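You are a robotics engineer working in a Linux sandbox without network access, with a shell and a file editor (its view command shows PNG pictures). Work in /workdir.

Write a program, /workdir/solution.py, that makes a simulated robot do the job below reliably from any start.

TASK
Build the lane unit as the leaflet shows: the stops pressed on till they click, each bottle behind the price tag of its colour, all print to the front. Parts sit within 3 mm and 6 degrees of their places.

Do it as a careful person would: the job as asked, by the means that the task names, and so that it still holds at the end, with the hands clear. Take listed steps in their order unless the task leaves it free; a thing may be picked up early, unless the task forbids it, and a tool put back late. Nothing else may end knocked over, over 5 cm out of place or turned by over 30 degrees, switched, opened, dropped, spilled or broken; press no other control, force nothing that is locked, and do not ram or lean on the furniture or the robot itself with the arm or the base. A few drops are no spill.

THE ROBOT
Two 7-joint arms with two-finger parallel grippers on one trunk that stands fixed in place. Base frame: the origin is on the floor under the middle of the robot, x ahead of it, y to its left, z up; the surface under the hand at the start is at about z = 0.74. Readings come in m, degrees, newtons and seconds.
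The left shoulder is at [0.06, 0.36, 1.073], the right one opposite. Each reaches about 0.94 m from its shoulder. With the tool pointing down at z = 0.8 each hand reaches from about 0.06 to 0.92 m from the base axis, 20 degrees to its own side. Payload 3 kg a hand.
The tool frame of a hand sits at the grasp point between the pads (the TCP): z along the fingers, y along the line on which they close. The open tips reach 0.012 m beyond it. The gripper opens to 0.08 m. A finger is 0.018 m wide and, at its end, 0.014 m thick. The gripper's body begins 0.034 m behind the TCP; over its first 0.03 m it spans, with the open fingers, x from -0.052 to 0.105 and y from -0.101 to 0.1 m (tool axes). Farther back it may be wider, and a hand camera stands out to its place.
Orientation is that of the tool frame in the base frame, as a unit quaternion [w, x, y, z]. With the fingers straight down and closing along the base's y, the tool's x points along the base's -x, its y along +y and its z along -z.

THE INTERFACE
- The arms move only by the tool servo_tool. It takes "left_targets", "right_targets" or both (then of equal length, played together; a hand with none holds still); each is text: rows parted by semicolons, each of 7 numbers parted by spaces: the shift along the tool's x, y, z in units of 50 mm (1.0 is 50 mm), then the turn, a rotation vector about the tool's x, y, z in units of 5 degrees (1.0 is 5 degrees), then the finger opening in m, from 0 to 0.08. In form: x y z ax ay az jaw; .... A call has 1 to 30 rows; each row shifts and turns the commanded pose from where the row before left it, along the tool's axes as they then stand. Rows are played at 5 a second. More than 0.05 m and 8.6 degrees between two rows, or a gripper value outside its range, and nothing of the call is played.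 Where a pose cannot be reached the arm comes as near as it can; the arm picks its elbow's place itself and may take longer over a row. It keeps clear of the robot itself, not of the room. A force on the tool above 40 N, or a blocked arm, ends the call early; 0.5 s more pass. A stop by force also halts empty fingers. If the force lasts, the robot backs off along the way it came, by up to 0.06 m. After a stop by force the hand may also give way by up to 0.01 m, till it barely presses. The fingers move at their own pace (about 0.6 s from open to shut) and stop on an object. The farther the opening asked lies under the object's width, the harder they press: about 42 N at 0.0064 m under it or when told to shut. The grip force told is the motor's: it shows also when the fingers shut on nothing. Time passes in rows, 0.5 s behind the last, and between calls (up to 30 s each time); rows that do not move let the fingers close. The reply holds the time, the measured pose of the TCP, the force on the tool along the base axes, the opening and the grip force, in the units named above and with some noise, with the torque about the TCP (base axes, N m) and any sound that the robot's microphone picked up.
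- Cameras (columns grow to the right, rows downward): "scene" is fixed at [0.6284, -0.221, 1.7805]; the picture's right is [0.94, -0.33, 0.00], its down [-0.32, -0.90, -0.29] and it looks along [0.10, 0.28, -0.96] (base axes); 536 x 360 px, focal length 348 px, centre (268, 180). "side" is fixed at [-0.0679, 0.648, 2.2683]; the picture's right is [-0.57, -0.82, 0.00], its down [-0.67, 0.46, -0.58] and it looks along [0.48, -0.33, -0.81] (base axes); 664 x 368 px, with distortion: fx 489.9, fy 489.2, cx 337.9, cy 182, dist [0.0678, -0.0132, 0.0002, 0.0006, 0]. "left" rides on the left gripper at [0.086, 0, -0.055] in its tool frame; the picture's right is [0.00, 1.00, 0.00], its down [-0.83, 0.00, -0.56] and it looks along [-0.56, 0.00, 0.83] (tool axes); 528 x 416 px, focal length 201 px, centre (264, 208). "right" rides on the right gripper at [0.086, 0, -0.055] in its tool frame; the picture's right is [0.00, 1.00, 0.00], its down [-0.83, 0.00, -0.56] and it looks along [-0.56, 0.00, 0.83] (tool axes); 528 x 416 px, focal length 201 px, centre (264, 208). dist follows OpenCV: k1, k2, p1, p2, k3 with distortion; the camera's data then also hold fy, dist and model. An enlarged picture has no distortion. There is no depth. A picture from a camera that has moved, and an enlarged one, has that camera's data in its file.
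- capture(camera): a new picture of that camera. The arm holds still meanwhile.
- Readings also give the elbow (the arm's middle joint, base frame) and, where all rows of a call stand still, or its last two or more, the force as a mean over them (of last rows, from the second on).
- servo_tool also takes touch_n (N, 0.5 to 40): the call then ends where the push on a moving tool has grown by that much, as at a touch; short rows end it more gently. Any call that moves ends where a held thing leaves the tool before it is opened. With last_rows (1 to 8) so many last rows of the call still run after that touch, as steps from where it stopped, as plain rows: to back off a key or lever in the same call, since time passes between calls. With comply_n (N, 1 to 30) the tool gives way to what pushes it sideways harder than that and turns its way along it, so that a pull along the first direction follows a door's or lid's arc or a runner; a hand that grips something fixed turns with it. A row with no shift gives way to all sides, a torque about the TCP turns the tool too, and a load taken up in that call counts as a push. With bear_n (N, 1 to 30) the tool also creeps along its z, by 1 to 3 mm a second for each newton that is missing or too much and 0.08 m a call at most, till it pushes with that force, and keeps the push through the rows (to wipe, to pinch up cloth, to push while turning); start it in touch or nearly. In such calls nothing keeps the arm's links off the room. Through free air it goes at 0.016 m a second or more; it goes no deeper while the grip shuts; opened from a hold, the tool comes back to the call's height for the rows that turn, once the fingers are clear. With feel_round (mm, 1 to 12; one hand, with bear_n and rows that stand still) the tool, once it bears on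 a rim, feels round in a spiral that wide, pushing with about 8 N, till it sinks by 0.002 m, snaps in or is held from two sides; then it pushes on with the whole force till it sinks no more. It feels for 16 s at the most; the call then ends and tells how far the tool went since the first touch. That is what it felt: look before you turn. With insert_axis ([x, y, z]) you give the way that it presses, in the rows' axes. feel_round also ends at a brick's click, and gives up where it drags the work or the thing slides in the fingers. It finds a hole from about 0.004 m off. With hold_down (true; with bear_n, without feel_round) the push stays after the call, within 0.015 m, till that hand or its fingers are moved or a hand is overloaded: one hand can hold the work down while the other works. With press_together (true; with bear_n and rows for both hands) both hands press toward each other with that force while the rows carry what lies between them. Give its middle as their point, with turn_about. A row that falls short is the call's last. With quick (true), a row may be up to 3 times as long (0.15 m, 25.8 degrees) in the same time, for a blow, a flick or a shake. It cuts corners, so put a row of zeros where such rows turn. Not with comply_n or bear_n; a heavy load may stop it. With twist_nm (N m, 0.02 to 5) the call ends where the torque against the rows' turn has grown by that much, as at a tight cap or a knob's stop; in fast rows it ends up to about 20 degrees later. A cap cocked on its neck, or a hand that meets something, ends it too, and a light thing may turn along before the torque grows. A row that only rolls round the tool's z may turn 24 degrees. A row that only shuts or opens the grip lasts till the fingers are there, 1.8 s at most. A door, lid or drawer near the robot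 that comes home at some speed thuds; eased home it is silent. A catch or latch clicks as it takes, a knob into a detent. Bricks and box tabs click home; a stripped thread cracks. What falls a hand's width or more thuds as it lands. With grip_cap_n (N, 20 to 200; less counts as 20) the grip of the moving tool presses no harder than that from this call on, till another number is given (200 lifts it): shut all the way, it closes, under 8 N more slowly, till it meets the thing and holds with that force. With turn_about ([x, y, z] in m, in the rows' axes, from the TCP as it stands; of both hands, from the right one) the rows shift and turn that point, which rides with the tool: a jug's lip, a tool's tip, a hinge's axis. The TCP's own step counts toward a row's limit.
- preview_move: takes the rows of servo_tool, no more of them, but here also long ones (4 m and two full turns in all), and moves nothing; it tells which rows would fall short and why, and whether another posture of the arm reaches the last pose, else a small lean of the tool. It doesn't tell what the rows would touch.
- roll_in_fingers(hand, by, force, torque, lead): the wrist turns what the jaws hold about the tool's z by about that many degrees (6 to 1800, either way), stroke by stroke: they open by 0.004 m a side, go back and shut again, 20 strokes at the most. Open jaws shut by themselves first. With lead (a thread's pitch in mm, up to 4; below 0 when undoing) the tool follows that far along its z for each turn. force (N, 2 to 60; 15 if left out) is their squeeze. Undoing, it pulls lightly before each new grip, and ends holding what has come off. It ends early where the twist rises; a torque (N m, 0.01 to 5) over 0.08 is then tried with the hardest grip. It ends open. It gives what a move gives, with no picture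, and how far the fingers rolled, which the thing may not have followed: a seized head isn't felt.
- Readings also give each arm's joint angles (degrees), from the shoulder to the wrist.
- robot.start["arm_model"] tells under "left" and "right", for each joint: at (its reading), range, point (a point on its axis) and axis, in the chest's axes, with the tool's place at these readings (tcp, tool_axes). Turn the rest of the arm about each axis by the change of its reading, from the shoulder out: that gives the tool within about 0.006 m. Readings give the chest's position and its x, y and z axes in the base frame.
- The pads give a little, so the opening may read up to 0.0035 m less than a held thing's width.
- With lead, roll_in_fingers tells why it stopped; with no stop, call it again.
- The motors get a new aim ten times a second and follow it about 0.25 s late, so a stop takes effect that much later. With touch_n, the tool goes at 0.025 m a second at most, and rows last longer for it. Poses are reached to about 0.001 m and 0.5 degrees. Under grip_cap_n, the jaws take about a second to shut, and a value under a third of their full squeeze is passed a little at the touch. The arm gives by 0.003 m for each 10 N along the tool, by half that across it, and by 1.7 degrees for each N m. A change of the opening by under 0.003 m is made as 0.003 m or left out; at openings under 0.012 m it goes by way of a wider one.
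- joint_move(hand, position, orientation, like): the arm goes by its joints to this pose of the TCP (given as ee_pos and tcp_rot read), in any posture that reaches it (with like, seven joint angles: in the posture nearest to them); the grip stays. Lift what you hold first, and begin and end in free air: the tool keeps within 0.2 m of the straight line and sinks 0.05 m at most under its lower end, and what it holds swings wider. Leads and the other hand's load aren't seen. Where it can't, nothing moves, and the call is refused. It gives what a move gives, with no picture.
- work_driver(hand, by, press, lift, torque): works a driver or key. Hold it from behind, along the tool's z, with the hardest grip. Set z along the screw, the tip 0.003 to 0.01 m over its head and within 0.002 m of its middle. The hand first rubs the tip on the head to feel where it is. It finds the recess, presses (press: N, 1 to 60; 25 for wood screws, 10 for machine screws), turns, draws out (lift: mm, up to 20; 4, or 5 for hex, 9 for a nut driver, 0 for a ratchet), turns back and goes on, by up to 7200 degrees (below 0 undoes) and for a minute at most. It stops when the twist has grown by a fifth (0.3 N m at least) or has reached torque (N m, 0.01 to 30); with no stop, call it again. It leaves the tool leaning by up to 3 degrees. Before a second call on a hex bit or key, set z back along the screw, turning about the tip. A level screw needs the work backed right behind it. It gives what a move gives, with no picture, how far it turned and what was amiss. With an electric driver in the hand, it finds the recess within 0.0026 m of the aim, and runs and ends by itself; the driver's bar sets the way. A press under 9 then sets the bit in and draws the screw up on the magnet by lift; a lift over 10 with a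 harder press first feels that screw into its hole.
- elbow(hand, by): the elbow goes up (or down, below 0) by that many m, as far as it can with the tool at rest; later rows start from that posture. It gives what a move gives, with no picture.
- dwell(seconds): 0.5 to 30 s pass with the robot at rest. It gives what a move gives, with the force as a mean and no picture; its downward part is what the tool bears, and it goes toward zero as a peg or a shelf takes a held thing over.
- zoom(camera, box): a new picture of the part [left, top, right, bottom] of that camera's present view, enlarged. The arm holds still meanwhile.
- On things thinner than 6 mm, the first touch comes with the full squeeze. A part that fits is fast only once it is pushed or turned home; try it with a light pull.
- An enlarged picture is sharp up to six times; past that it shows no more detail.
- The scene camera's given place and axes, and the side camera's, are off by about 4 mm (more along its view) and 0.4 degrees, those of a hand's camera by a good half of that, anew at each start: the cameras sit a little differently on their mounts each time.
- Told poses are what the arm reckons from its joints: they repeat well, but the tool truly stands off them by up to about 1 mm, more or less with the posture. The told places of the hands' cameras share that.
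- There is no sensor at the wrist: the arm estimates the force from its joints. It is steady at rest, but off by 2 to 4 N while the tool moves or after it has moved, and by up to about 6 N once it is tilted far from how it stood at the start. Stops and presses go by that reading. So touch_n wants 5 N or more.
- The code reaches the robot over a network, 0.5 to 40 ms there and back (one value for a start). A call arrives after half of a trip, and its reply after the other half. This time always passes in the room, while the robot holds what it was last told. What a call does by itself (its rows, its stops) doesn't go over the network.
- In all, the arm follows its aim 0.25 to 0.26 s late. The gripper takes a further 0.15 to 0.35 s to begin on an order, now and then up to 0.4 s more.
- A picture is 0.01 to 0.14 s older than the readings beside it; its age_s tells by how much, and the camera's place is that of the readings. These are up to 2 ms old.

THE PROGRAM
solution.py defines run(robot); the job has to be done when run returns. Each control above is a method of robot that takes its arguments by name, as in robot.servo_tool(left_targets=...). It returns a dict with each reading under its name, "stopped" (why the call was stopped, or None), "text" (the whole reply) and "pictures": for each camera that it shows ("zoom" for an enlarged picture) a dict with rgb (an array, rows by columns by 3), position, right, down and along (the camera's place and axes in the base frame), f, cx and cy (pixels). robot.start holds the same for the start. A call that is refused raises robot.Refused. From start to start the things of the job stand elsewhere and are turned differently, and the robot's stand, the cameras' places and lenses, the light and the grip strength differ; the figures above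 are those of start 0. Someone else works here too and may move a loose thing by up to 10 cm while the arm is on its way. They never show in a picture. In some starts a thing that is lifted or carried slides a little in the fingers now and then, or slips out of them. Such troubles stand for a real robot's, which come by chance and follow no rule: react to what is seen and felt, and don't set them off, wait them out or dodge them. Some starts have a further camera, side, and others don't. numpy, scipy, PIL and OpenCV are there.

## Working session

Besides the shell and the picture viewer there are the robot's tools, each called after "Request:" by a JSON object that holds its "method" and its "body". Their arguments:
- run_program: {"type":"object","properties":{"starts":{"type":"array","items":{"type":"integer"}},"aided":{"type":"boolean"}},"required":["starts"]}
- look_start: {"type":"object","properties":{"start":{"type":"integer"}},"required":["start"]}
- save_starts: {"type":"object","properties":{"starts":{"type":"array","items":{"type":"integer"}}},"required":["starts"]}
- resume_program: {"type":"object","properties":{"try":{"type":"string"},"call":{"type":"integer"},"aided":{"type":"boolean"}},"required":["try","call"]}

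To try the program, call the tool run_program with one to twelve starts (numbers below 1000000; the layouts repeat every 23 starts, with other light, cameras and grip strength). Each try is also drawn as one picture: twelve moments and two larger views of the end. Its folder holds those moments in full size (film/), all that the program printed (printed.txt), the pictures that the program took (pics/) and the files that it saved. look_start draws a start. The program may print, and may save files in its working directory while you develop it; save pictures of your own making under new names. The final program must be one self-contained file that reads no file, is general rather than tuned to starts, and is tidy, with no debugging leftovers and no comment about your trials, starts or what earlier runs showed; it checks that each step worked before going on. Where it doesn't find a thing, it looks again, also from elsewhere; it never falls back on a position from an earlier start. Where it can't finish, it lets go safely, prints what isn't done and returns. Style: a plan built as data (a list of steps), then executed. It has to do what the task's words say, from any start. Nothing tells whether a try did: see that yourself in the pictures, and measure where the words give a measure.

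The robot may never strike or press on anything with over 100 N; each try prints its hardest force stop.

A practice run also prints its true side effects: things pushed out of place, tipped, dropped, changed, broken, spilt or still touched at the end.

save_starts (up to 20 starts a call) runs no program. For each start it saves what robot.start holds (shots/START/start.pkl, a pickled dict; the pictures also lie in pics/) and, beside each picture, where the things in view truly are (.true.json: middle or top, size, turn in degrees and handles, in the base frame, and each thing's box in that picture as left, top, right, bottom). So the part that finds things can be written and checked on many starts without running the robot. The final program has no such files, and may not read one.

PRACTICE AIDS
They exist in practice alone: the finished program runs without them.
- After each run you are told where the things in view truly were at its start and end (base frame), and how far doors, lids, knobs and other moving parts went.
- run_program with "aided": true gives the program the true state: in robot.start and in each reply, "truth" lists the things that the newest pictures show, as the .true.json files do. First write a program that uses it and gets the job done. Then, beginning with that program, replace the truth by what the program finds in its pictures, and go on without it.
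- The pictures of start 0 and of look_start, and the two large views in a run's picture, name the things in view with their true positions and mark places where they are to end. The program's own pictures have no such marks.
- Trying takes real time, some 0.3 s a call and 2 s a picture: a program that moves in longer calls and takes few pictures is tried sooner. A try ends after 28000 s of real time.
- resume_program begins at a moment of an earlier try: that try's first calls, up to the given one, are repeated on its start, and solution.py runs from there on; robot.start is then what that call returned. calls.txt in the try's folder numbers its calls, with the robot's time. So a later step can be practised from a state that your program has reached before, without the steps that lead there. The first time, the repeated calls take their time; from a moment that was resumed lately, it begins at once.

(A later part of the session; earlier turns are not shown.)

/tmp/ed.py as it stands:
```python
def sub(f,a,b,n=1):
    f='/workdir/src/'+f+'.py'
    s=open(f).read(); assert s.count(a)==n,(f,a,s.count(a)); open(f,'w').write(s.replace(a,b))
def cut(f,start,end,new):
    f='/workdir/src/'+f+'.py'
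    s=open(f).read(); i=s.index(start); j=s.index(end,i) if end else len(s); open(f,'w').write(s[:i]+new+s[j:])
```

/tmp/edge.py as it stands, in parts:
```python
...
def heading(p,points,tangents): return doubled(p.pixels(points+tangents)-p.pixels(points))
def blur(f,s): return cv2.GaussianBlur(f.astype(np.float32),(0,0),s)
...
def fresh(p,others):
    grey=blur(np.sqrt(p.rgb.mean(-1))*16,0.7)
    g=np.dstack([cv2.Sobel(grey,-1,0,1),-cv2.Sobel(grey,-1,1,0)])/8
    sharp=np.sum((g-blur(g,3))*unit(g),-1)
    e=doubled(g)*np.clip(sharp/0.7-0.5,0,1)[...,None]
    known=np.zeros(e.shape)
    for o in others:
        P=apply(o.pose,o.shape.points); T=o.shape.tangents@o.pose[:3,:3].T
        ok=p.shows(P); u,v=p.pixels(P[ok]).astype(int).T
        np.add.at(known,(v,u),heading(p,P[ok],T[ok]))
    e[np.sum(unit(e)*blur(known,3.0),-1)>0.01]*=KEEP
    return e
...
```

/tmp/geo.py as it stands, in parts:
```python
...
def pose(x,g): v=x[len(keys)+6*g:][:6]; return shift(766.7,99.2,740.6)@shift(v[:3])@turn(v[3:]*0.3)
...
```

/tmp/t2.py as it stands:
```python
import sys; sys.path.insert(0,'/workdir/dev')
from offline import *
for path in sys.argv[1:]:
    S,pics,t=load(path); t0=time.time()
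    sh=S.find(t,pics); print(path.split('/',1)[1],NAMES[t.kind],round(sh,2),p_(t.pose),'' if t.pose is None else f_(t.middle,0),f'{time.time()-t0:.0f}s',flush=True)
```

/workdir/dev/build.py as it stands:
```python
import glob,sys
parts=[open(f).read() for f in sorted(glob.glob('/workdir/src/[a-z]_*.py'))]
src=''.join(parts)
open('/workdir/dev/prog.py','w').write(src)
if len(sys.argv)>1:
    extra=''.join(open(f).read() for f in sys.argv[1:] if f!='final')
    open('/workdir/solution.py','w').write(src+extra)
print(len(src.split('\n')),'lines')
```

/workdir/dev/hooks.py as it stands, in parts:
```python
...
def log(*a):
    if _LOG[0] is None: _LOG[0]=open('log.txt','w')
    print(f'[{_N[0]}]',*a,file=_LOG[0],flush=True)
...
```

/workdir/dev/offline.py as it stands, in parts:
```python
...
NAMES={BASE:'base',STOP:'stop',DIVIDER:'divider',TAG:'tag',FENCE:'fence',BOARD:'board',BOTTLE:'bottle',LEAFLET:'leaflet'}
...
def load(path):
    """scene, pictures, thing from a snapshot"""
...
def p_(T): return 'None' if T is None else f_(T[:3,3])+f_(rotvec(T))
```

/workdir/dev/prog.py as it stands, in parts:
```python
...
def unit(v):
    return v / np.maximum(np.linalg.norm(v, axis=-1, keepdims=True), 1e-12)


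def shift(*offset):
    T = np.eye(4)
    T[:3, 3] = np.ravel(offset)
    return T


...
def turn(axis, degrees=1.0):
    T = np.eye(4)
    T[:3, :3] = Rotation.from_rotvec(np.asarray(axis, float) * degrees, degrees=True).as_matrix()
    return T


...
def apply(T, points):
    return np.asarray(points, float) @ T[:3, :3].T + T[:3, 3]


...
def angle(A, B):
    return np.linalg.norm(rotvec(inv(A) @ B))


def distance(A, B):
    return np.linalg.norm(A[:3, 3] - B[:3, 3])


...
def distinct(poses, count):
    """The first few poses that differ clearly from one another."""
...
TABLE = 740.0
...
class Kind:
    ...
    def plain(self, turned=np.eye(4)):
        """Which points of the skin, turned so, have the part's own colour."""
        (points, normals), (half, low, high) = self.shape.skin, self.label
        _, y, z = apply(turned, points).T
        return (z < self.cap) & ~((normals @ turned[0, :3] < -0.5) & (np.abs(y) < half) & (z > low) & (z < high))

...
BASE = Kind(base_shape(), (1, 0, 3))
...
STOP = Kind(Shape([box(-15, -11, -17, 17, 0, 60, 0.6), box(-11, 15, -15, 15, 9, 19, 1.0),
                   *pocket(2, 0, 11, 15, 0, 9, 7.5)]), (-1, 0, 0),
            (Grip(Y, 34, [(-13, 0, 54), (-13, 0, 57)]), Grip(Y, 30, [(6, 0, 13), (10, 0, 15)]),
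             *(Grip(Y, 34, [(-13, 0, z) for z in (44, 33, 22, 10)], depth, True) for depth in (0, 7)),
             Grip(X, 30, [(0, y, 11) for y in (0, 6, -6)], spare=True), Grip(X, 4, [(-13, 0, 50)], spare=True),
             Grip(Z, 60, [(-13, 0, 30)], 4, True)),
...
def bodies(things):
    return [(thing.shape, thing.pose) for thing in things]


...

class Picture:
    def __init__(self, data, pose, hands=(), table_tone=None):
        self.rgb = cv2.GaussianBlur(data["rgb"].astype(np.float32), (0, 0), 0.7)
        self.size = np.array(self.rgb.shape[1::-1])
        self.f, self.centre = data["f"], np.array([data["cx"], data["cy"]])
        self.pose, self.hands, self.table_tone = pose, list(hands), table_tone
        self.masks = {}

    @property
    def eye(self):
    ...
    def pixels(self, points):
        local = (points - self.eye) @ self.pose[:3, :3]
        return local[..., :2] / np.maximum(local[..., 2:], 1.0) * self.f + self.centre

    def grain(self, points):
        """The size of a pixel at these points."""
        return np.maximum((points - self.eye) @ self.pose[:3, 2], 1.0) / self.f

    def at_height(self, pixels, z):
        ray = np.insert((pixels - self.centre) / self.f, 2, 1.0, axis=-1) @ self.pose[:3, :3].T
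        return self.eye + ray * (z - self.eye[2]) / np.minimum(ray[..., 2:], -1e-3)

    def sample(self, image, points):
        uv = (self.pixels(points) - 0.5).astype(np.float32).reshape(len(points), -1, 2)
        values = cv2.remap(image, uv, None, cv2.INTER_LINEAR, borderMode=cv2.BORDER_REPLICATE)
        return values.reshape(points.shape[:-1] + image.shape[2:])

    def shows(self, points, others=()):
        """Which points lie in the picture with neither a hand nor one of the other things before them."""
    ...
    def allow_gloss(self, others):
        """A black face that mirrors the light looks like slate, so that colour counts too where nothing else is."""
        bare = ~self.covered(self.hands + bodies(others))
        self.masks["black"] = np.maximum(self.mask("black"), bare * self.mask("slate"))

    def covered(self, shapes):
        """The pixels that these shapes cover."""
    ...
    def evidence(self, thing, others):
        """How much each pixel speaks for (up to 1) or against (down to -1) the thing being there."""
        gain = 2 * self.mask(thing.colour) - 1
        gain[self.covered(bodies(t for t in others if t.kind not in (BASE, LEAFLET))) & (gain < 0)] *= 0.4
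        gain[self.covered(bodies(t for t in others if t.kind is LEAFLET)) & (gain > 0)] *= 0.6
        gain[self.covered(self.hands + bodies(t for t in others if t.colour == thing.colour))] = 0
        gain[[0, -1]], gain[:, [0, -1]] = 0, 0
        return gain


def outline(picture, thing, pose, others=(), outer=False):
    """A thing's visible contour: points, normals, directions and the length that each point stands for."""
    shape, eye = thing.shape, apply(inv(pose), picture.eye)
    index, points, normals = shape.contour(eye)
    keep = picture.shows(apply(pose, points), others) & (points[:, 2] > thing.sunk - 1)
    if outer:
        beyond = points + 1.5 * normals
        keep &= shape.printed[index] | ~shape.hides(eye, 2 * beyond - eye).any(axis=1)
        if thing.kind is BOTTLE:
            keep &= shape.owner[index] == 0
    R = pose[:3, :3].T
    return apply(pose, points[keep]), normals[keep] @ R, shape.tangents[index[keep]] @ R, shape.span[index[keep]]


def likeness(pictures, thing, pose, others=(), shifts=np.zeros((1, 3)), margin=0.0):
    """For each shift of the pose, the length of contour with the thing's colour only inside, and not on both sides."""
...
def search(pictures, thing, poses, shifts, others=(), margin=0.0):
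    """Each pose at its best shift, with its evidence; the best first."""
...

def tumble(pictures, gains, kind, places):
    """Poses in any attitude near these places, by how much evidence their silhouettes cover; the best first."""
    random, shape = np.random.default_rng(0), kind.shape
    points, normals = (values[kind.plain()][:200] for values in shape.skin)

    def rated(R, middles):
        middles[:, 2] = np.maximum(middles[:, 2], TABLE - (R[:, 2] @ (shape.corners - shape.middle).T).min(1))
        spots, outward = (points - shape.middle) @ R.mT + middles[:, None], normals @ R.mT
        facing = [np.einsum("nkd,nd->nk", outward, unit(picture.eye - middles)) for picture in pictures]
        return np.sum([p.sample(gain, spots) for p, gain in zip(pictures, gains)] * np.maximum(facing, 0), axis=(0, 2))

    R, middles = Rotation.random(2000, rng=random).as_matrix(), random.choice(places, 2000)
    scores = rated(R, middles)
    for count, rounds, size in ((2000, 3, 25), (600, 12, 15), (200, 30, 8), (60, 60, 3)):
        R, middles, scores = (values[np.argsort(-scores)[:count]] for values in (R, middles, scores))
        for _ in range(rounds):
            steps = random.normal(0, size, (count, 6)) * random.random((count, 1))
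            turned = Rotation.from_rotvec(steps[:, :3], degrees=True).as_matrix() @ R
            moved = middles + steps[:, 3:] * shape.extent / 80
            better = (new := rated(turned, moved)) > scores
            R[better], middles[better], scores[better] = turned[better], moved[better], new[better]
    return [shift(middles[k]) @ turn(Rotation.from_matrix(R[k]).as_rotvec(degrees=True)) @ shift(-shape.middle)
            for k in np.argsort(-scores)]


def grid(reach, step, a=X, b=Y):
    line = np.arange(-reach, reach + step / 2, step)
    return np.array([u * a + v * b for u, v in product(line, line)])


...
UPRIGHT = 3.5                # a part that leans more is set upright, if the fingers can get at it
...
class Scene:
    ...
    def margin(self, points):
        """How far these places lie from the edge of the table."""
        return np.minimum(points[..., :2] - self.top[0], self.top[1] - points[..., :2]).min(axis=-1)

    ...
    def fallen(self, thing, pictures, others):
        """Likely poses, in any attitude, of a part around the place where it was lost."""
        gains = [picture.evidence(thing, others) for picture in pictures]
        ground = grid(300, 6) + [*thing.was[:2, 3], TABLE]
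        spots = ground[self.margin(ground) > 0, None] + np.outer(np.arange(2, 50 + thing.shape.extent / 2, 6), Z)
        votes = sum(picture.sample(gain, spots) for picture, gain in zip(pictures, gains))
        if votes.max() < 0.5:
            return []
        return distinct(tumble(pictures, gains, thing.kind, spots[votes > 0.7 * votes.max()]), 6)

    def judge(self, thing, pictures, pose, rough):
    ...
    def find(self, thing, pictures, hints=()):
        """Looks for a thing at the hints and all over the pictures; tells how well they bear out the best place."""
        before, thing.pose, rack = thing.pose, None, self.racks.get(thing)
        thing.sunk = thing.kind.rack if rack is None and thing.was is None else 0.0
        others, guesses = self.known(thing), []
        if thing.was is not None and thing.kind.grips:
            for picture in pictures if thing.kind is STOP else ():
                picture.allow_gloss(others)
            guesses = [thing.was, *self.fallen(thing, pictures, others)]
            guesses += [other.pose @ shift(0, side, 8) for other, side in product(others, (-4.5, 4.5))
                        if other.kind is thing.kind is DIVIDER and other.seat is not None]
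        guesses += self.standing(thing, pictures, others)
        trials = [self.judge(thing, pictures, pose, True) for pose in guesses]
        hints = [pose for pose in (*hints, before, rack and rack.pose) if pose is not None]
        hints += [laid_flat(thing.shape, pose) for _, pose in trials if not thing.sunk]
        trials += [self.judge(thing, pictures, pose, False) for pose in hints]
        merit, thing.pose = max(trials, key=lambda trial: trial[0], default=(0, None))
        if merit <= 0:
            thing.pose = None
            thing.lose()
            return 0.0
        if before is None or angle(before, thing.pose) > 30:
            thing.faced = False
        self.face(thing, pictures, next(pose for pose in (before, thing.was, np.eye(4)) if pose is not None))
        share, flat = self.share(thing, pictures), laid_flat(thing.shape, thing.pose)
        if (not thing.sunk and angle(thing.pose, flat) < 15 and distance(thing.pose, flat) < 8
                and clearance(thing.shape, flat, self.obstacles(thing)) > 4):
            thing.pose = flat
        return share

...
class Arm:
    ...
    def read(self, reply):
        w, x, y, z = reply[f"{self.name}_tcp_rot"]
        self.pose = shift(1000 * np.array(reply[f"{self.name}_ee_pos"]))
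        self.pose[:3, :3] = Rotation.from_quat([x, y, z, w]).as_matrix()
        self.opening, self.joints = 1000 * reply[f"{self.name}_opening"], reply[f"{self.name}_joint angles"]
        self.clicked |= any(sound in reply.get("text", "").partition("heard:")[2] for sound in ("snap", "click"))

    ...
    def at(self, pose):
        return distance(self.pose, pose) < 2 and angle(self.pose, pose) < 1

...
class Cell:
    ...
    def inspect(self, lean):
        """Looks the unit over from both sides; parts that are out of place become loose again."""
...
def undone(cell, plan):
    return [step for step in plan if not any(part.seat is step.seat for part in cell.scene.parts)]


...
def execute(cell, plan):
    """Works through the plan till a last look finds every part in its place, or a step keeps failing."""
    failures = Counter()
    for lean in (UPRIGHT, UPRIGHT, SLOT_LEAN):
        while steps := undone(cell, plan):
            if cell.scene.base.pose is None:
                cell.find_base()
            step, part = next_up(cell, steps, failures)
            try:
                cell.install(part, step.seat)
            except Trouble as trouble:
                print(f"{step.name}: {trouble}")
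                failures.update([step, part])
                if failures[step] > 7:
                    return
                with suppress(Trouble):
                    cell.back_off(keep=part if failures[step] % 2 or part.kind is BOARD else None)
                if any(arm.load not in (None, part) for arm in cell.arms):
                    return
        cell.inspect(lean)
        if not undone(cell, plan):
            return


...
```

```bash
cd /workdir; export OMP_NUM_THREADS=1; python3 dev/build.py; ls runs/034_start5/*find.pkl; python3 - <<'E'
s=open('/tmp/edge.py').read()
s=s.replace("grey=blur(np.sqrt(p.rgb.mean(-1))*16,0.7)","grey=blur(np.sqrt(p.rgb.mean(-1))*16,1.0)")
s=s.replace("np.clip(sharp/0.7-0.5,0,1)","np.clip(sharp/np.median(np.abs(sharp))/4-0.6,0,1)")
open('/tmp/edge.py','w').write(s)
E
python3 /tmp/edge.py runs/034_start5/s{213,232,219,238,251}_find.pkl
```

```text
2083 lines
runs/034_start5/s041_find.pkl
runs/034_start5/s052_find.pkl
runs/034_start5/s076_find.pkl
runs/034_start5/s213_find.pkl
runs/034_start5/s219_find.pkl
runs/034_start5/s232_find.pkl
runs/034_start5/s238_find.pkl
runs/034_start5/s251_find.pkl
runs/034_start5/s257_find.pkl
runs/034_start5/s270_find.pkl
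runs/034_start5/s276_find.pkl
runs/034_start5/s287_find.pkl
runs/034_start5/s293_find.pkl
runs/034_start5/s306_find.pkl
runs/034_start5/s319_find.pkl
runs/034_start5/s325_find.pkl
runs/034_start5/s338_find.pkl
runs/034_start5/s344_find.pkl
runs/034_start5/s357_find.pkl
runs/034_start5/s363_find.pkl
runs/034_start5/s376_find.pkl
runs/034_start5/s382_find.pkl
runs/034_start5/s395_find.pkl
runs/034_start5/s401_find.pkl
runs/034_start5/s414_find.pkl
runs/034_start5/s427_find.pkl
runs/034_start5/s433_find.pkl
runs/034_start5/s446_find.pkl
runs/034_start5/s452_find.pkl
runs/034_start5/s465_find.pkl
runs/034_start5/s471_find.pkl
runs/034_start5/s484_find.pkl
runs/034_start5/s490_find.pkl
runs/034_start5/s503_find.pkl
runs/034_start5/s509_find.pkl
runs/034_start5/s522_find.pkl
runs/034_start5/s535_find.pkl
runs/034_start5/s541_find.pkl
runs/034_start5/s554_find.pkl
runs/034_start5/s560_find.pkl
runs/034_start5/s573_find.pkl
runs/034_start5/s579_find.pkl
runs/034_start5/s592_find.pkl
runs/034_start5/s598_find.pkl
runs/034_start5/s611_find.pkl
runs/034_start5/s617_find.pkl
runs/034_start5/s630_find.pkl
runs/034_start5/s643_find.pkl
runs/034_start5/s649_find.pkl
runs/034_start5/s662_find.pkl
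runs/034_start5/s668_find.pkl
runs/034_start5/s681_find.pkl
runs/034_start5/s687_find.pkl
runs/034_start5/s698_find.pkl
runs/034_start5/s704_find.pkl
runs/034_start5/s717_find.pkl
runs/034_start5/s723_find.pkl
runs/034_start5/s736_find.pkl
runs/034_start5/s749_find.pkl
runs/034_start5/s769_find.pkl
runs/034_start5/s782_find.pkl
runs/034_start5/s788_find.pkl
runs/034_start5/s801_find.pkl
runs/034_start5/s807_find.pkl
runs/034_start5/s820_find.pkl
runs/034_start5/s826_find.pkl
runs/034_start5/s839_find.pkl
runs/034_start5/s845_find.pkl
runs/034_start5/s858_find.pkl
runs/034_start5/s213_find.pkl 592 0.3s 1.2s [52. 51. 51.]
    (860.8 -61.9 774.4)(-36.9 108.5 88.3) -> (861.7 -62.4 775.3)(-42.3 110.6 82.1) -151.0 0.19
    (871.0 26.0 759.1)(56.6 53.8 -140.0) -> (873.1 27.4 757.7)(57.2 52.6 -136.4) -93.0 0.18
    (773.4 -6.1 756.5)(-4.3 -16.0 4.6) -> (772.8 -5.8 758.1)(-2.5 -16.0 3.0) 37.0 0.36
runs/034_start5/s232_find.pkl 395 0.2s 1.5s [94. 92. 91.]
    (772.6 -5.0 756.8)(0.2 -15.6 3.3) -> (772.5 -5.4 756.5)(-0.6 -15.6 3.0) 147.0 0.58
    (735.8 -6.9 755.4)(-37.3 -0.8 0.2) -> (736.0 -6.3 754.7)(-35.8 -0.8 0.3) 38.0 0.5
    (736.8 -34.4 774.5)(-100.6 -5.5 -5.5) -> (735.3 -33.4 773.5)(-107.5 -1.1 -2.0) -2.0 0.42
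runs/034_start5/s219_find.pkl 402 0.3s 1.5s [51. 50. 49.]
    (778.2 -10.5 756.9)(-57.6 0.4 75.4) -> (779.1 -11.8 756.2)(-58.4 0.9 73.6) -58.0 0.33
    (773.3 -5.6 757.6)(-3.3 -17.2 5.6) -> (772.8 -5.7 758.2)(-2.4 -15.8 3.1) 129.0 0.48
    (774.2 2.8 759.6)(55.2 13.0 -64.4) -> (774.9 3.9 757.4)(54.3 15.0 -65.3) -93.0 0.28
runs/034_start5/s238_find.pkl 217 0.3s 1.5s [54. 52. 52.]
    (780.9 1.4 752.9)(57.2 25.1 -161.1) -> (780.2 2.9 752.2)(58.5 30.4 -160.2) -35.0 0.36
    (772.5 -6.6 757.4)(-2.5 -15.1 2.9) -> (772.3 -5.8 756.2)(-1.6 -14.1 3.1) 147.0 0.55
    (775.0 7.3 758.5)(45.4 72.2 -143.1) -> (774.8 7.1 757.2)(49.0 72.9 -143.0) -10.0 0.41
runs/034_start5/s251_find.pkl 343 0.2s 1.3s [100.  99.  98.]
    (772.4 -6.5 759.8)(-1.0 -16.0 4.2) -> (772.6 -5.8 758.7)(-1.1 -15.7 2.9) 203.0 0.65
    (736.1 29.5 769.1)(13.2 -2.0 -0.4) -> (735.9 31.3 771.0)(15.1 -2.0 0.5) 132.0 0.52
    (738.2 -26.5 768.6)(-95.5 -7.2 -7.0) -> (737.8 -27.1 763.6)(-93.2 -7.3 -6.9) 21.0 0.49
```

View /tmp/m.png

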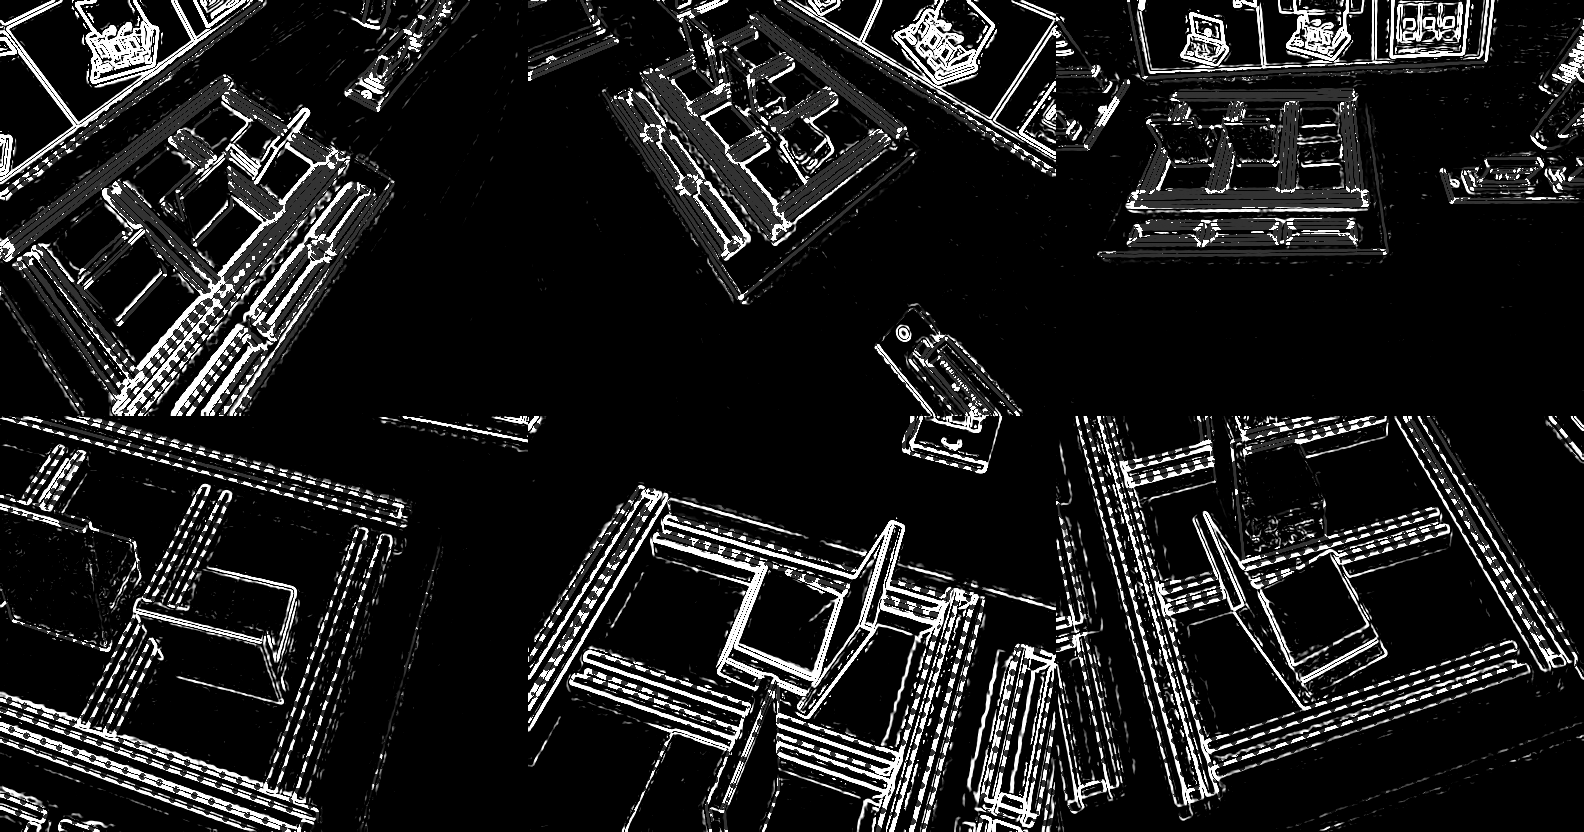

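```bash
cd /workdir; export OMP_NUM_THREADS=1; cp -r src /tmp/src_bak_c3; python3 - <<'E'
exec(open('/tmp/ed.py').read())
sub('c_vision','''class Picture:
''','''def blur(image, pixels):
    return cv2.GaussianBlur(image.astype(np.float32), (0, 0), pixels)


def doubled(directions):
    """Directions at twice their angle, so that a line counts the same either way along it."""
    x, y = np.moveaxis(unit(directions), -1, 0)
    return np.stack([x * x - y * y, 2 * x * y], axis=-1)


class Picture:
''')
sub('c_vision','self.rgb = cv2.GaussianBlur(data["rgb"].astype(np.float32), (0, 0), 0.7)','self.rgb = blur(data["rgb"], 0.7)')
sub('c_vision','''    def at_height(self''','''    def heading(self, points, tangents):
        return doubled(self.pixels(points + tangents) - self.pixels(points))

    def at_height(self''')
sub('c_vision','''        gain[[0, -1]], gain[:, [0, -1]] = 0, 0
        return gain
''','''        gain[[0, -1]], gain[:, [0, -1]] = 0, 0
        return gain

    def new_edges(self, others):
        """The heading of the edge at each pixel, weakened where the other things account for it."""
        grey = blur(np.sqrt(self.rgb.mean(axis=-1)), 1.0)
        slope = np.dstack([cv2.Sobel(grey, -1, 0, 1), -cv2.Sobel(grey, -1, 1, 0)])
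        sharp = np.sum((slope - blur(slope, 3)) * unit(slope), axis=-1)
        edges = doubled(slope) * np.clip(0.25 * sharp / (np.median(np.abs(sharp)) + 1e-3) - 0.6, 0, 1)[..., None]
        known = np.zeros(edges.shape)
        for other, step in product(others, range(-2, 3)):
            tangents = other.shape.tangents @ other.pose[:3, :3].T
            points = apply(other.pose, other.shape.points) + step * tangents
            seen = self.shows(points)
            u, v = self.pixels(points[seen]).astype(int).T
            np.add.at(known, (v, u), self.heading(points[seen], tangents[seen]))
        edges[np.sum(unit(edges) * blur(known, 3), axis=-1) > 0.02] *= 0.2
        return edges
''')
cut('c_vision','def tumble(','def grid(','''def by_colour(pictures, gains, kind):
    """Rates attitudes and middles of a part by the evidence that its silhouettes cover."""
    points, normals = (values[kind.plain()][:200] for values in kind.shape.skin)

    def rate(R, middles):
        spots, outward = (points - kind.shape.middle) @ R.mT + middles[:, None], normals @ R.mT
        facing = [np.einsum("nkd,nd->nk", outward, unit(picture.eye - middles)) for picture in pictures]
        return np.sum([p.sample(gain, spots) for p, gain in zip(pictures, gains)] * np.maximum(facing, 0), axis=(0, 2))

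    return lambda slack: rate


def by_edges(pictures, others, shape, where):
    """Rates them by the new edges within some slack of its own; this needs no difference in colour."""
    edges, few = [picture.new_edges(others) for picture in pictures], slice(None, None, len(shape.points) // 70 + 1)

    def rating(slack):
        widths = [max(1.0, slack / picture.grain(where)) for picture in pictures]
        fields = [1.2 * width * blur(field, width) for field, width in zip(edges, widths)]
        for field in fields:
            field /= np.maximum(np.linalg.norm(field, axis=-1, keepdims=True), 1)
            field[[0, -1]], field[:, [0, -1]] = 0, 0

        def rate(R, middles):
            spots, score = (shape.points[few] - shape.middle) @ R.mT + middles[:, None], 0.0
            for picture, field in zip(pictures, fields):
                eye = np.einsum("nij,ni->nj", R, picture.eye - middles)
                facing = np.maximum(eye @ shape.face_a[few].T, eye @ shape.face_b[few].T) > 0
                match = picture.sample(field, spots) * picture.heading(spots, shape.tangents[few] @ R.mT)
                score += np.sum(facing * match.sum(axis=-1), axis=1)
            return score

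        return rate

    return rating


def tumble(rating, thing, places):
    """Poses of a lost part near these places, in its last attitude or any other; the best rated first."""
    random, shape = np.random.default_rng(0), thing.shape
    R, middles, scores = Rotation.random(4000, rng=random).as_matrix(), random.choice(places, 4000), np.zeros(4000)
    R[::2] = Rotation.from_rotvec(random.normal(0, 25, (2000, 3)), degrees=True).as_matrix() @ thing.was[:3, :3]
    for count, rounds, size, slack in ((4000, 4, 25, 3), (1000, 12, 15, 2.5), (200, 30, 8, 1.5), (60, 60, 3, 0.8)):
        R, middles = (values[np.argsort(-scores)[:count]] for values in (R, middles))
        rate, scores = rating(slack), np.full(count, -np.inf)
        for attempt in range(rounds + 1):
            steps = random.normal(0, size * bool(attempt), (count, 6)) * random.random((count, 1))
            turned = Rotation.from_rotvec(steps[:, :3], degrees=True).as_matrix() @ R
            moved = middles + steps[:, 3:] * shape.extent / 80
            moved[:, 2] = np.maximum(moved[:, 2], TABLE - (turned[:, 2] @ (shape.corners - shape.middle).T).min(1))
            better = (new := rate(turned, moved)) > scores
            R[better], middles[better], scores[better] = turned[better], moved[better], new[better]
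    return [shift(middles[k]) @ turn(Rotation.from_matrix(R[k]).as_rotvec(degrees=True)) @ shift(-shape.middle)
            for k in np.argsort(-scores)]


''')
sub('d_scene','''        return distinct(tumble(pictures, gains, thing.kind, spots[votes > 0.7 * votes.max()]), 6)
''','''        places = spots[votes > 0.7 * votes.max()]
        ratings = by_colour(pictures, gains, thing.kind), by_edges(pictures, others, thing.shape, places.mean(axis=0))
        return [distinct(tumble(rating, thing, places), count) for rating, count in zip(ratings, (6, 4))]
''')
sub('d_scene','''        if votes.max() < 0.5:
            return []
''','''        if votes.max() < 0.5:
            return [], []
''')
sub('d_scene','''            guesses = [thing.was, *self.fallen(thing, pictures, others)]
''','''            guesses, sharp = self.fallen(thing, pictures, others)
            guesses, hints = [thing.was, *guesses], [*hints, *sharp]
''')
sub('d_scene','"""Likely poses, in any attitude, of a part around the place where it was lost."""','"""Likely poses, in any attitude, of a part around the place where it was lost: by colour, and by edges."""')
E
python3 dev/build.py; python3 /tmp/t2.py runs/034_start5/s{041,052,076,213,232,219,238,251,257,270,276,287}_find.pkl
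```

```text
2146 lines
034_start5/s041_find.pkl stop 0.65 (801.0 -107.6 756.2)(90.0 7.6 1.8) (804 -137 756) 7s
034_start5/s052_find.pkl stop 0.63 (801.2 -107.8 753.7)(89.6 7.7 1.1) (804 -138 754) 7s
034_start5/s076_find.pkl stop 0.71 (801.1 -107.7 757.0)(89.9 4.3 4.3) (804 -138 757) 6s
034_start5/s213_find.pkl stop 0.0 None  4s
034_start5/s232_find.pkl stop 0.59 (772.5 -5.5 756.5)(-0.6 -15.6 3.1) (764 -5 785) 4s
034_start5/s219_find.pkl stop 0.0 None  7s
034_start5/s238_find.pkl stop 0.55 (772.3 -5.9 756.2)(-1.7 -14.1 2.9) (765 -5 785) 10s
034_start5/s251_find.pkl stop 0.65 (772.6 -5.8 758.7)(-1.1 -15.7 2.9) (765 -5 788) 4s
034_start5/s257_find.pkl stop 0.54 (772.5 -5.5 756.4)(0.3 -14.8 4.3) (765 -6 785) 10s
034_start5/s270_find.pkl stop 0.53 (772.2 -6.0 760.2)(0.1 -15.4 3.5) (764 -6 789) 4s
034_start5/s276_find.pkl stop 0.58 (773.0 -5.9 756.2)(1.0 -15.0 3.7) (765 -7 785) 9s
034_start5/s287_find.pkl stop 0.62 (772.7 -5.4 759.1)(-2.7 -16.3 2.7) (764 -4 788) 4s
```

```bash
cd /workdir; export OMP_NUM_THREADS=1; cat > /tmp/hit.py <<'E'
import sys; sys.path.insert(0,'/workdir/dev')
from offline import *
true=shift(772.6,-5.8,757.5)@turn((-1,-15.7,3))
def tumble(rating, thing, places,seed,plan):
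    random, shape = np.random.default_rng(seed), thing.shape; n=plan[0][0]
    R, middles, scores = Rotation.random(n, rng=random).as_matrix(), random.choice(places, n), np.zeros(n)
    R[::2] = Rotation.from_rotvec(random.normal(0, 25, (n//2, 3)), degrees=True).as_matrix() @ thing.was[:3, :3]
    for count, rounds, size, slack in plan:
        R, middles = (values[np.argsort(-scores)[:count]] for values in (R, middles))
        rate, scores = rating(slack), np.full(count, -np.inf)
        for attempt in range(rounds + 1):
            steps = random.normal(0, size * bool(attempt), (count, 6)) * random.random((count, 1))
            turned = Rotation.from_rotvec(steps[:, :3], degrees=True).as_matrix() @ R
            moved = middles + steps[:, 3:] * shape.extent / 80
            moved[:, 2] = np.maximum(moved[:, 2], TABLE - (turned[:, 2] @ (shape.corners - shape.middle).T).min(1))
            better = (new := rate(turned, moved)) > scores
            R[better], middles[better], scores[better] = turned[better], moved[better], new[better]
    o=np.argsort(-scores)
    return [shift(middles[k]) @ turn(Rotation.from_matrix(R[k]).as_rotvec(degrees=True)) @ shift(-shape.middle) for k in o],scores[o]
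plans={'a':((4000, 4, 25, 3), (1000, 12, 15, 2.5), (200, 30, 8, 1.5), (60, 60, 3, 0.8)),
 'b':((4000, 10, 25, 3), (2000, 16, 15, 2), (600, 30, 8, 1.2), (100, 60, 3, 0.8)),
 'c':((4000, 10, 25, 2), (2000, 16, 15, 1.5), (600, 30, 8, 1.2), (100, 60, 3, 0.8)),}
for k in (213,219,238):
    S,pics,t=load(f'runs/034_start5/s{k}_find.pkl'); t.pose=None; others=S.known()
    for p in pics: p.allow_gloss(others)
    gains = [p.evidence(t, others) for p in pics]
    ground = grid(300, 6) + [*t.was[:2, 3], TABLE]
    spots = ground[S.margin(ground) > 0, None] + np.outer(np.arange(2, 50 + t.shape.extent / 2, 6), Z)
    votes = sum(p.sample(g, spots) for p, g in zip(pics, gains))
    mid=apply(true,t.shape.middle)
    for frac in (0.7,0.4):
        pl=spots[votes>frac*votes.max()]
        r=by_edges(pics,others,t.shape,pl.mean(0))
        print(k,frac,len(pl),'near',np.sum(np.linalg.norm(pl-mid,axis=1)<15),'true score',r(0.8)(true[None,:3,:3],mid[None]).round(),p_(t.was))
        for name,plan in plans.items():
            out=[];t0=time.time()
            for seed in range(4):
                poses,sc=tumble(r,t,pl,seed,plan); d=distinct(poses,8)
                out.append((next((i for i,q in enumerate(d) if distance(q,true)<5 and angle(q,true)<12),None),round(sc[0])))
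            print('  ',name,out,f'{(time.time()-t0)/4:.1f}s',flush=True)
E
python3 /tmp/hit.py
```

```text
213 0.7 592 near 51 true score [46.] (773.6 -5.8 798.4)(0.1 0.0 -0.2)
   a [(None, 50), (None, 47), (0, 51), (None, 50)] 1.0s
   b [(0, 51), (None, 50), (2, 52), (0, 52)] 2.3s
   c [(None, 51), (1, 53), (0, 51), (2, 51)] 2.3s
213 0.4 1259 near 57 true score [46.] (773.6 -5.8 798.4)(0.1 0.0 -0.2)
   a [(None, 69), (None, 65), (None, 66), (None, 60)] 1.0s
   b [(None, 65), (None, 70), (None, 71), (None, 73)] 2.4s
   c [(None, 69), (None, 67), (None, 70), (None, 72)] 2.3s
219 0.7 402 near 46 true score [46.] (773.6 -5.8 798.4)(0.1 0.0 -0.2)
   a [(4, 50), (None, 50), (0, 50), (None, 47)] 1.4s
   b [(2, 49), (3, 50), (1, 50), (1, 51)] 3.0s
   c [(0, 50), (1, 52), (4, 51), (1, 51)] 3.2s
219 0.4 1137 near 56 true score [46.] (773.6 -5.8 798.4)(0.1 0.0 -0.2)
   a [(None, 78), (None, 71), (None, 74), (None, 74)] 1.3s
   b [(None, 79), (None, 80), (None, 78), (None, 75)] 3.1s
   c [(None, 74), (None, 83), (None, 72), (None, 73)] 3.4s
238 0.7 217 near 17 true score [51.] (773.6 -5.8 798.4)(0.1 0.0 -0.2)
   a [(1, 53), (0, 51), (1, 53), (0, 52)] 1.3s
   b [(1, 53), (1, 53), (1, 52), (0, 52)] 3.1s
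   c [(1, 52), (0, 52), (2, 52), (1, 52)] 3.3s
238 0.4 862 near 31 true score [51.] (773.6 -5.8 798.4)(0.1 0.0 -0.2)
   a [(None, 98), (None, 93), (None, 94), (None, 93)] 1.5s
   b [(None, 102), (None, 103), (None, 91), (None, 106)] 3.4s
   c [(None, 102), (None, 107), (None, 106), (None, 101)] 3.4s
```

```bash
cd /workdir; export OMP_NUM_THREADS=1; python3 - <<'E'
exec(open('/tmp/ed.py').read())
sub('c_vision','''        edges[np.sum(unit(edges) * blur(known, 3), axis=-1) > 0.02] *= 0.2
''','''        busy = self.covered(self.hands + bodies(other for other in others if other.kind is not BASE))
        edges[busy | (np.sum(unit(edges) * blur(known, 3), axis=-1) > 0.02)] *= 0.2
''')
E
python3 dev/build.py; python3 /tmp/hit.py
```

```text
2147 lines
213 0.7 592 near 51 true score [44.] (773.6 -5.8 798.4)(0.1 0.0 -0.2)
   a [(None, 42), (None, 42), (0, 46), (0, 48)] 1.1s
   b [(0, 49), (0, 48), (0, 50), (0, 45)] 2.4s
   c [(0, 46), (0, 50), (0, 49), (0, 50)] 2.5s
213 0.4 1259 near 57 true score [44.] (773.6 -5.8 798.4)(0.1 0.0 -0.2)
   a [(0, 44), (None, 39), (None, 40), (None, 44)] 1.1s
   b [(0, 48), (0, 48), (0, 49), (0, 49)] 2.5s
   c [(0, 47), (0, 47), (None, 43), (0, 47)] 2.4s
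219 0.7 402 near 46 true score [43.] (773.6 -5.8 798.4)(0.1 0.0 -0.2)
   a [(4, 49), (4, 49), (None, 47), (1, 49)] 1.3s
   b [(4, 51), (3, 51), (7, 49), (4, 51)] 3.0s
   c [(4, 50), (4, 51), (1, 51), (4, 50)] 3.1s
219 0.4 1137 near 56 true score [43.] (773.6 -5.8 798.4)(0.1 0.0 -0.2)
   a [(0, 45), (4, 51), (5, 47), (4, 48)] 1.3s
   b [(5, 46), (5, 50), (2, 47), (4, 49)] 2.9s
   c [(2, 49), (4, 50), (2, 49), (1, 47)] 3.0s
238 0.7 217 near 17 true score [47.] (773.6 -5.8 798.4)(0.1 0.0 -0.2)
   a [(1, 50), (1, 52), (1, 49), (1, 49)] 1.3s
   b [(1, 51), (1, 51), (1, 52), (1, 52)] 3.0s
   c [(1, 52), (1, 51), (1, 52), (1, 50)] 3.0s
238 0.4 862 near 31 true score [47.] (773.6 -5.8 798.4)(0.1 0.0 -0.2)
   a [(0, 47), (2, 49), (1, 51), (1, 50)] 1.3s
   b [(0, 47), (1, 52), (1, 51), (1, 50)] 2.9s
   c [(1, 50), (0, 47), (1, 51), (2, 52)] 3.1s
```

```bash
cd /workdir; export OMP_NUM_THREADS=1; python3 - <<'E'
exec(open('/tmp/ed.py').read())
sub('c_vision','((4000, 4, 25, 3), (1000, 12, 15, 2.5), (200, 30, 8, 1.5), (60, 60, 3, 0.8))','((4000, 10, 25, 3), (2000, 16, 15, 2), (600, 30, 8, 1.2), (100, 60, 3, 0.8))')
sub('d_scene','''        ratings = by_colour(pictures, gains, thing.kind), by_edges(pictures, others, thing.shape, places.mean(axis=0))
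        return [distinct(tumble(rating, thing, places), count) for rating, count in zip(ratings, (6, 4))]
''','''        poses = distinct(tumble(by_colour(pictures, gains, thing.kind), thing, places), 6)
        if thing.kind is not STOP:
            return poses, []
        return poses, distinct(tumble(by_edges(pictures, others, thing.shape, places.mean(axis=0)), thing, places), 6)
''')
sub('d_scene','"""Likely poses, in any attitude, of a part around the place where it was lost: by colour, and by edges."""','"""Likely poses of a part around where it was lost: by colour, and by edges for one as dark as the base."""')
sub('h_steps','''                if any(arm.load not in (None, part) for arm in cell.arms):
                    return
''','''                if any(arm.load not in (None, part) for arm in cell.arms):
                    return
            else:
                if failures[step] and undone(cell, plan):
                    cell.inspect(UPRIGHT)
''')
E
python3 dev/build.py
# regression: find snapshots with 'was' set from runs 027-029; compare with logged results
python3 - <<'E' > /tmp/list.txt
import glob,pickle,re,random
out=[]
for d in sorted(glob.glob('/workdir/runs/02[789]_*')):
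    for f in sorted(glob.glob(d+'/s*_find.pkl')):
        s=pickle.load(open(f,'rb'))
        if s['thing'] is not None and s['thing']>1 and s['things'][s['thing']][4] is not None and s['pics']: out.append((s['thing'],f))
random.seed(1); random.shuffle(out)
st=[f for t,f in out if 10<=t<=12][:40]; ot=[f for t,f in out if not 10<=t<=12][:30]
print('\n'.join(sorted(st+ot)))
E
wc -l /tmp/list.txt
cat > /tmp/t3.py <<'E'
import sys,re; sys.path.insert(0,'/workdir/dev')
from offline import *
for path in sys.argv[1:]:
    S,pics,t=load(path); t0=time.time(); n=int(re.search(r's(\d+)_find',path).group(1))
    old=[l for l in open(path.rsplit('/',1)[0]+'/log.txt') if l.startswith(f'[{n}] find')][-1].split(None,3)[3].strip()
    sh=S.find(t,pics); m=re.search(r'\(([^)]*)\)\(([^)]*)\)',old)
    same=(m is None)==(t.pose is None)
    if m and same:
        T=shift(*map(float,m.group(1).split()))@turn(list(map(float,m.group(2).split())))
        same=np.linalg.norm(apply(T,t.shape.middle)-t.middle)<3
    print(path.split('runs/',1)[1],NAMES[t.kind],f'{time.time()-t0:.0f}s','same' if same else f'DIFF new {sh:.2f} {p_(t.pose)} old {old}',flush=True)
E
(head -35 /tmp/list.txt | xargs python3 /tmp/t3.py > /tmp/o1.txt 2>&1 &  tail -n +36 /tmp/list.txt | xargs python3 /tmp/t3.py > /tmp/o2.txt 2>&1; wait); cat /tmp/o1.txt /tmp/o2.txt | grep -c same; cat /tmp/o1.txt /tmp/o2.txt | grep -v same;  cat /tmp/o1.txt /tmp/o2.txt | awk '{print $3}' | sort -n | tail -3
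```

```text
2152 lines
70 /tmp/list.txt
39
027_start53/s1044_find.pkl stop 6s DIFF new 0.31 (655.6 27.2 753.8)(-46.4 -43.1 -82.5) old sup 0.41 e 0.37 len 14.5 (622.0 11.9 740.0)(0.0 -0.0 175.7)   8s
027_start53/s1063_find.pkl stop 6s DIFF new 0.45 (655.4 8.9 749.3)(14.4 11.6 -91.6) old sup 0.41 e 0.36 len 15.8 (621.5 7.7 740.0)(0.0 -0.0 176.0)   8s
027_start53/s1296_find.pkl stop 6s DIFF new 0.36 (624.0 55.2 740.0)(0.0 -0.0 176.2) old sup 0.44 e 0.36 len 17.2 (649.2 35.1 740.0)(0.0 0.0 -3.9)   6s
027_start53/s1350_find.pkl stop 6s DIFF new 0.50 (616.4 79.7 762.7)(41.4 -79.1 89.3) old LOST None UNFACED  4s
027_start53/s1356_find.pkl stop 10s DIFF new 0.53 (647.9 -10.3 763.7)(-67.3 -21.2 -17.3) old sup 0.42 e 0.37 len 18.0 (690.9 24.9 758.7)(88.3 38.5 -35.7)  ODD 8s
027_start53/s1378_find.pkl stop 11s DIFF new 0.51 (649.3 -22.8 758.0)(-78.8 -18.3 -19.0) old sup 0.46 e 0.34 len 19.6 (688.9 106.6 764.2)(89.3 73.4 -46.8)  ODD 7s
027_start53/s1443_find.pkl stop 6s DIFF new 0.47 (642.7 22.0 777.0)(-105.0 -16.4 -27.3) old LOST None UNFACED  5s
027_start53/s1462_find.pkl stop 7s DIFF new 0.00 None old sup 0.49 e 0.40 len 12.6 (622.6 32.2 740.0)(-0.0 0.0 177.0)   7s
027_start53/s1468_find.pkl stop 12s DIFF new 0.55 (650.8 -18.3 755.7)(-84.8 -16.5 -18.5) old sup 0.47 e 0.34 len 19.2 (688.1 105.9 764.7)(89.4 72.4 -45.0)  ODD 8s
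027_start53/s1517_find.pkl stop 10s DIFF new 0.52 (655.3 38.2 752.0)(-17.8 -24.6 -5.8) old sup 0.41 e 0.29 len 16.7 (686.0 113.2 766.3)(94.1 70.9 -28.7)  ODD 8s
027_start53/s1577_find.pkl stop 3s DIFF new 0.80 (639.7 -24.9 757.0)(70.5 67.4 67.4) old sup 0.58 e 0.57 len 6.6 (606.9 36.9 740.0)(-0.0 0.0 177.9)   2s
027_start53/s1745_find.pkl stop 7s DIFF new 0.41 (648.0 66.7 791.7)(128.0 -4.8 3.5) old sup 0.52 e 0.46 len 15.3 (619.5 -33.0 755.0)(-71.4 -67.9 -71.4)   7s
027_start53/s267_find.pkl stop 11s DIFF new 0.53 (652.0 47.9 759.5)(58.8 -22.8 10.6) old sup 0.45 e 0.35 len 15.6 (687.6 -18.0 760.8)(-83.4 41.5 36.6)  ODD 13s
027_start53/s282_find.pkl stop 7s DIFF new 0.00 None old sup 0.46 e 0.42 len 14.1 (621.5 -6.7 740.0)(0.0 -0.0 176.6)   10s
027_start53/s304_find.pkl stop 3s DIFF new 0.77 (642.5 61.2 764.5)(-40.9 54.9 -76.5) old sup 0.34 e 0.37 len 6.0 (631.5 80.7 755.0)(67.6 -70.4 67.6)   1s
027_start53/s371_find.pkl stop 7s DIFF new 0.47 (616.6 30.9 754.4)(-30.2 68.9 149.7) old LOST None UNFACED  19s
027_start53/s485_find.pkl stop 14s DIFF new 0.54 (620.0 -17.0 757.0)(4.1 125.4 125.4) old sup 0.46 e 0.36 len 19.2 (687.3 36.7 764.9)(94.3 53.3 -32.2)  ODD 11s
027_start53/s583_find.pkl stop 14s DIFF new 0.47 (657.1 46.8 748.4)(10.4 -24.9 -0.2) old sup 0.50 e 0.36 len 19.5 (687.1 107.3 766.3)(90.4 71.4 -41.3)  ODD 9s
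027_start53/s613_find.pkl stop 7s DIFF new 0.41 (623.6 47.7 740.0)(-0.0 0.0 175.8) old sup 0.46 e 0.40 len 14.7 (622.2 8.9 740.0)(-0.0 0.0 176.2)   7s
027_start53/s708_find.pkl stop 10s DIFF new 0.51 (651.1 48.0 761.7)(67.8 -23.2 13.2) old sup 0.35 e 0.42 len 25.4 (634.2 132.1 755.0)(67.4 -70.4 67.4)   9s
027_start53/s810_find.pkl stop 7s DIFF new 0.51 (653.8 46.4 758.0)(66.0 -26.2 15.0) old LOST None UNFACED  5s
027_start53/s850_find.pkl stop 7s DIFF new 0.39 (654.8 11.0 746.3)(12.4 16.0 -90.9) old sup 0.47 e 0.40 len 14.0 (621.8 8.7 740.0)(0.0 -0.0 176.7)   7s
027_start53/s943_find.pkl stop 12s DIFF new 0.39 (648.9 22.2 763.0)(-65.5 -25.1 -18.9) old sup 0.44 e 0.31 len 16.7 (686.1 -12.3 760.1)(-82.2 46.6 38.8)  ODD 8s
027_start53/s958_find.pkl stop 8s DIFF new 0.44 (649.6 63.2 781.8)(114.9 -2.6 -1.3) old sup 0.50 e 0.44 len 12.4 (623.4 53.8 740.0)(-0.0 -0.0 175.9)   10s
029_start15/s207_find.pkl stop 11s DIFF new 0.65 (705.9 -198.4 753.5)(-13.8 68.4 17.2) old sup 0.46 e 0.32 len 4.1 (781.6 -68.0 740.0)(-0.0 -0.0 -1.3)   8s
029_start15/s998_find.pkl board 6s DIFF new 0.69 (835.0 0.2 806.0)(-0.0 3.3 0.2) old sup 0.89 e 0.93 len 6.2 (831.9 0.2 753.5)(0.0 3.4 0.2)  ODD 3s
029_start5/s132_find.pkl stop 14s DIFF new 0.63 (659.3 62.5 764.0)(-139.0 43.1 74.4) old LOST None UNFACED  10s
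029_start5/s179_find.pkl stop 7s DIFF new 0.44 (823.7 98.6 757.9)(28.4 113.0 -108.3) old sup 0.44 e 0.39 len 4.7 (933.8 -12.7 800.1)(44.2 138.1 -39.8)  ODD 6s
029_start5/s224_find.pkl stop 7s DIFF new 0.45 (937.5 -13.4 803.0)(40.4 -161.6 -32.0) old sup 0.45 e 0.42 len 7.3 (928.5 -6.8 804.7)(161.9 -27.5 69.8)  ODD 2s
029_start5/s247_find.pkl stop 13s DIFF new 0.45 (659.3 59.4 755.0)(-28.1 -86.8 -28.1) old sup 0.44 e 0.37 len 4.7 (929.7 -2.0 800.4)(141.5 -22.8 96.0)  ODD 9s
029_start5/s455_find.pkl stop 9s DIFF new 0.35 (744.4 -33.6 788.5)(-80.8 -74.3 -62.9) old LOST None UNFACED  7s
14s
14s
14s
```

```bash
cd /workdir; export OMP_NUM_THREADS=1; cat /tmp/o1.txt /tmp/o2.txt > /tmp/new.txt; mv src /tmp/src_new; cp -r /tmp/src_bak_c3 src; python3 dev/build.py; (head -35 /tmp/list.txt | xargs python3 /tmp/t3.py > /tmp/o1.txt 2>&1 &  tail -n +36 /tmp/list.txt | xargs python3 /tmp/t3.py > /tmp/o2.txt 2>&1; wait); cat /tmp/o1.txt /tmp/o2.txt > /tmp/old.txt; rm -r src; mv /tmp/src_new src; python3 dev/build.py; python3 - <<'E'
for a,b in zip(open('/tmp/old.txt'),open('/tmp/new.txt')):
    x=' '.join(a.split(' old ')[0].split()[3:]); y=' '.join(b.split(' old ')[0].split()[3:])
    if x!=y: print(a.split()[0][:18],a.split()[1],'|',x.replace('DIFF new',''),'|',y.replace('DIFF new',''))
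E
```

```text
2083 lines
2152 lines
027_start53/s1044_ stop |  0.00 None |  0.31 (655.6 27.2 753.8)(-46.4 -43.1 -82.5)
027_start53/s1063_ stop |  0.00 None |  0.45 (655.4 8.9 749.3)(14.4 11.6 -91.6)
027_start53/s1350_ stop | same |  0.50 (616.4 79.7 762.7)(41.4 -79.1 89.3)
027_start53/s1356_ stop |  0.31 (614.0 49.9 740.0)(0.0 -0.0 178.3) |  0.53 (647.9 -10.3 763.7)(-67.3 -21.2 -17.3)
027_start53/s1378_ stop |  0.38 (621.4 52.2 740.0)(0.0 -0.0 175.5) |  0.51 (649.3 -22.8 758.0)(-78.8 -18.3 -19.0)
027_start53/s1443_ stop | same |  0.47 (642.7 22.0 777.0)(-105.0 -16.4 -27.3)
027_start53/s1468_ stop |  0.35 (622.9 52.8 740.0)(0.0 0.0 -178.5) |  0.55 (650.8 -18.3 755.7)(-84.8 -16.5 -18.5)
027_start53/s1517_ stop |  0.33 (675.2 -17.3 755.0)(2.0 90.0 -2.0) |  0.52 (655.3 38.2 752.0)(-17.8 -24.6 -5.8)
027_start53/s1577_ stop |  0.30 (617.5 -40.7 755.0)(-60.7 74.4 60.7) |  0.80 (639.7 -24.9 757.0)(70.5 67.4 67.4)
027_start53/s1745_ stop |  0.32 (621.5 55.8 740.0)(-0.0 -0.0 179.0) |  0.41 (648.0 66.7 791.7)(128.0 -4.8 3.5)
027_start53/s267_f stop |  0.38 (641.0 -15.8 755.0)(1.8 90.0 -1.8) |  0.53 (652.0 47.9 759.5)(58.8 -22.8 10.6)
027_start53/s304_f stop |  0.00 None |  0.77 (642.5 61.2 764.5)(-40.9 54.9 -76.5)
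027_start53/s371_f stop | same |  0.47 (616.6 30.9 754.4)(-30.2 68.9 149.7)
027_start53/s485_f stop |  0.40 (622.9 51.6 740.0)(0.0 0.0 179.8) |  0.54 (620.0 -17.0 757.0)(4.1 125.4 125.4)
027_start53/s583_f stop |  0.00 None |  0.47 (657.1 46.8 748.4)(10.4 -24.9 -0.2)
027_start53/s708_f stop |  0.34 (633.6 -15.8 755.0)(1.4 90.0 -1.4) |  0.51 (651.1 48.0 761.7)(67.8 -23.2 13.2)
027_start53/s810_f stop | same |  0.51 (653.8 46.4 758.0)(66.0 -26.2 15.0)
027_start53/s850_f stop |  0.41 (621.4 4.0 740.0)(-0.0 -0.0 176.3) |  0.39 (654.8 11.0 746.3)(12.4 16.0 -90.9)
027_start53/s943_f stop |  0.00 None |  0.39 (648.9 22.2 763.0)(-65.5 -25.1 -18.9)
027_start53/s958_f stop | same |  0.44 (649.6 63.2 781.8)(114.9 -2.6 -1.3)
029_start15/s207_f stop |  0.63 (705.4 -198.0 754.0)(-13.5 69.1 16.7) |  0.65 (705.9 -198.4 753.5)(-13.8 68.4 17.2)
029_start5/s132_fi stop |  0.63 (659.3 62.5 764.1)(-139.0 43.2 74.3) |  0.63 (659.3 62.5 764.0)(-139.0 43.1 74.4)
029_start5/s179_fi stop |  0.00 None |  0.44 (823.7 98.6 757.9)(28.4 113.0 -108.3)
029_start5/s224_fi stop |  0.00 None |  0.45 (937.5 -13.4 803.0)(40.4 -161.6 -32.0)
029_start5/s455_fi stop | same |  0.35 (744.4 -33.6 788.5)(-80.8 -74.3 -62.9)
```

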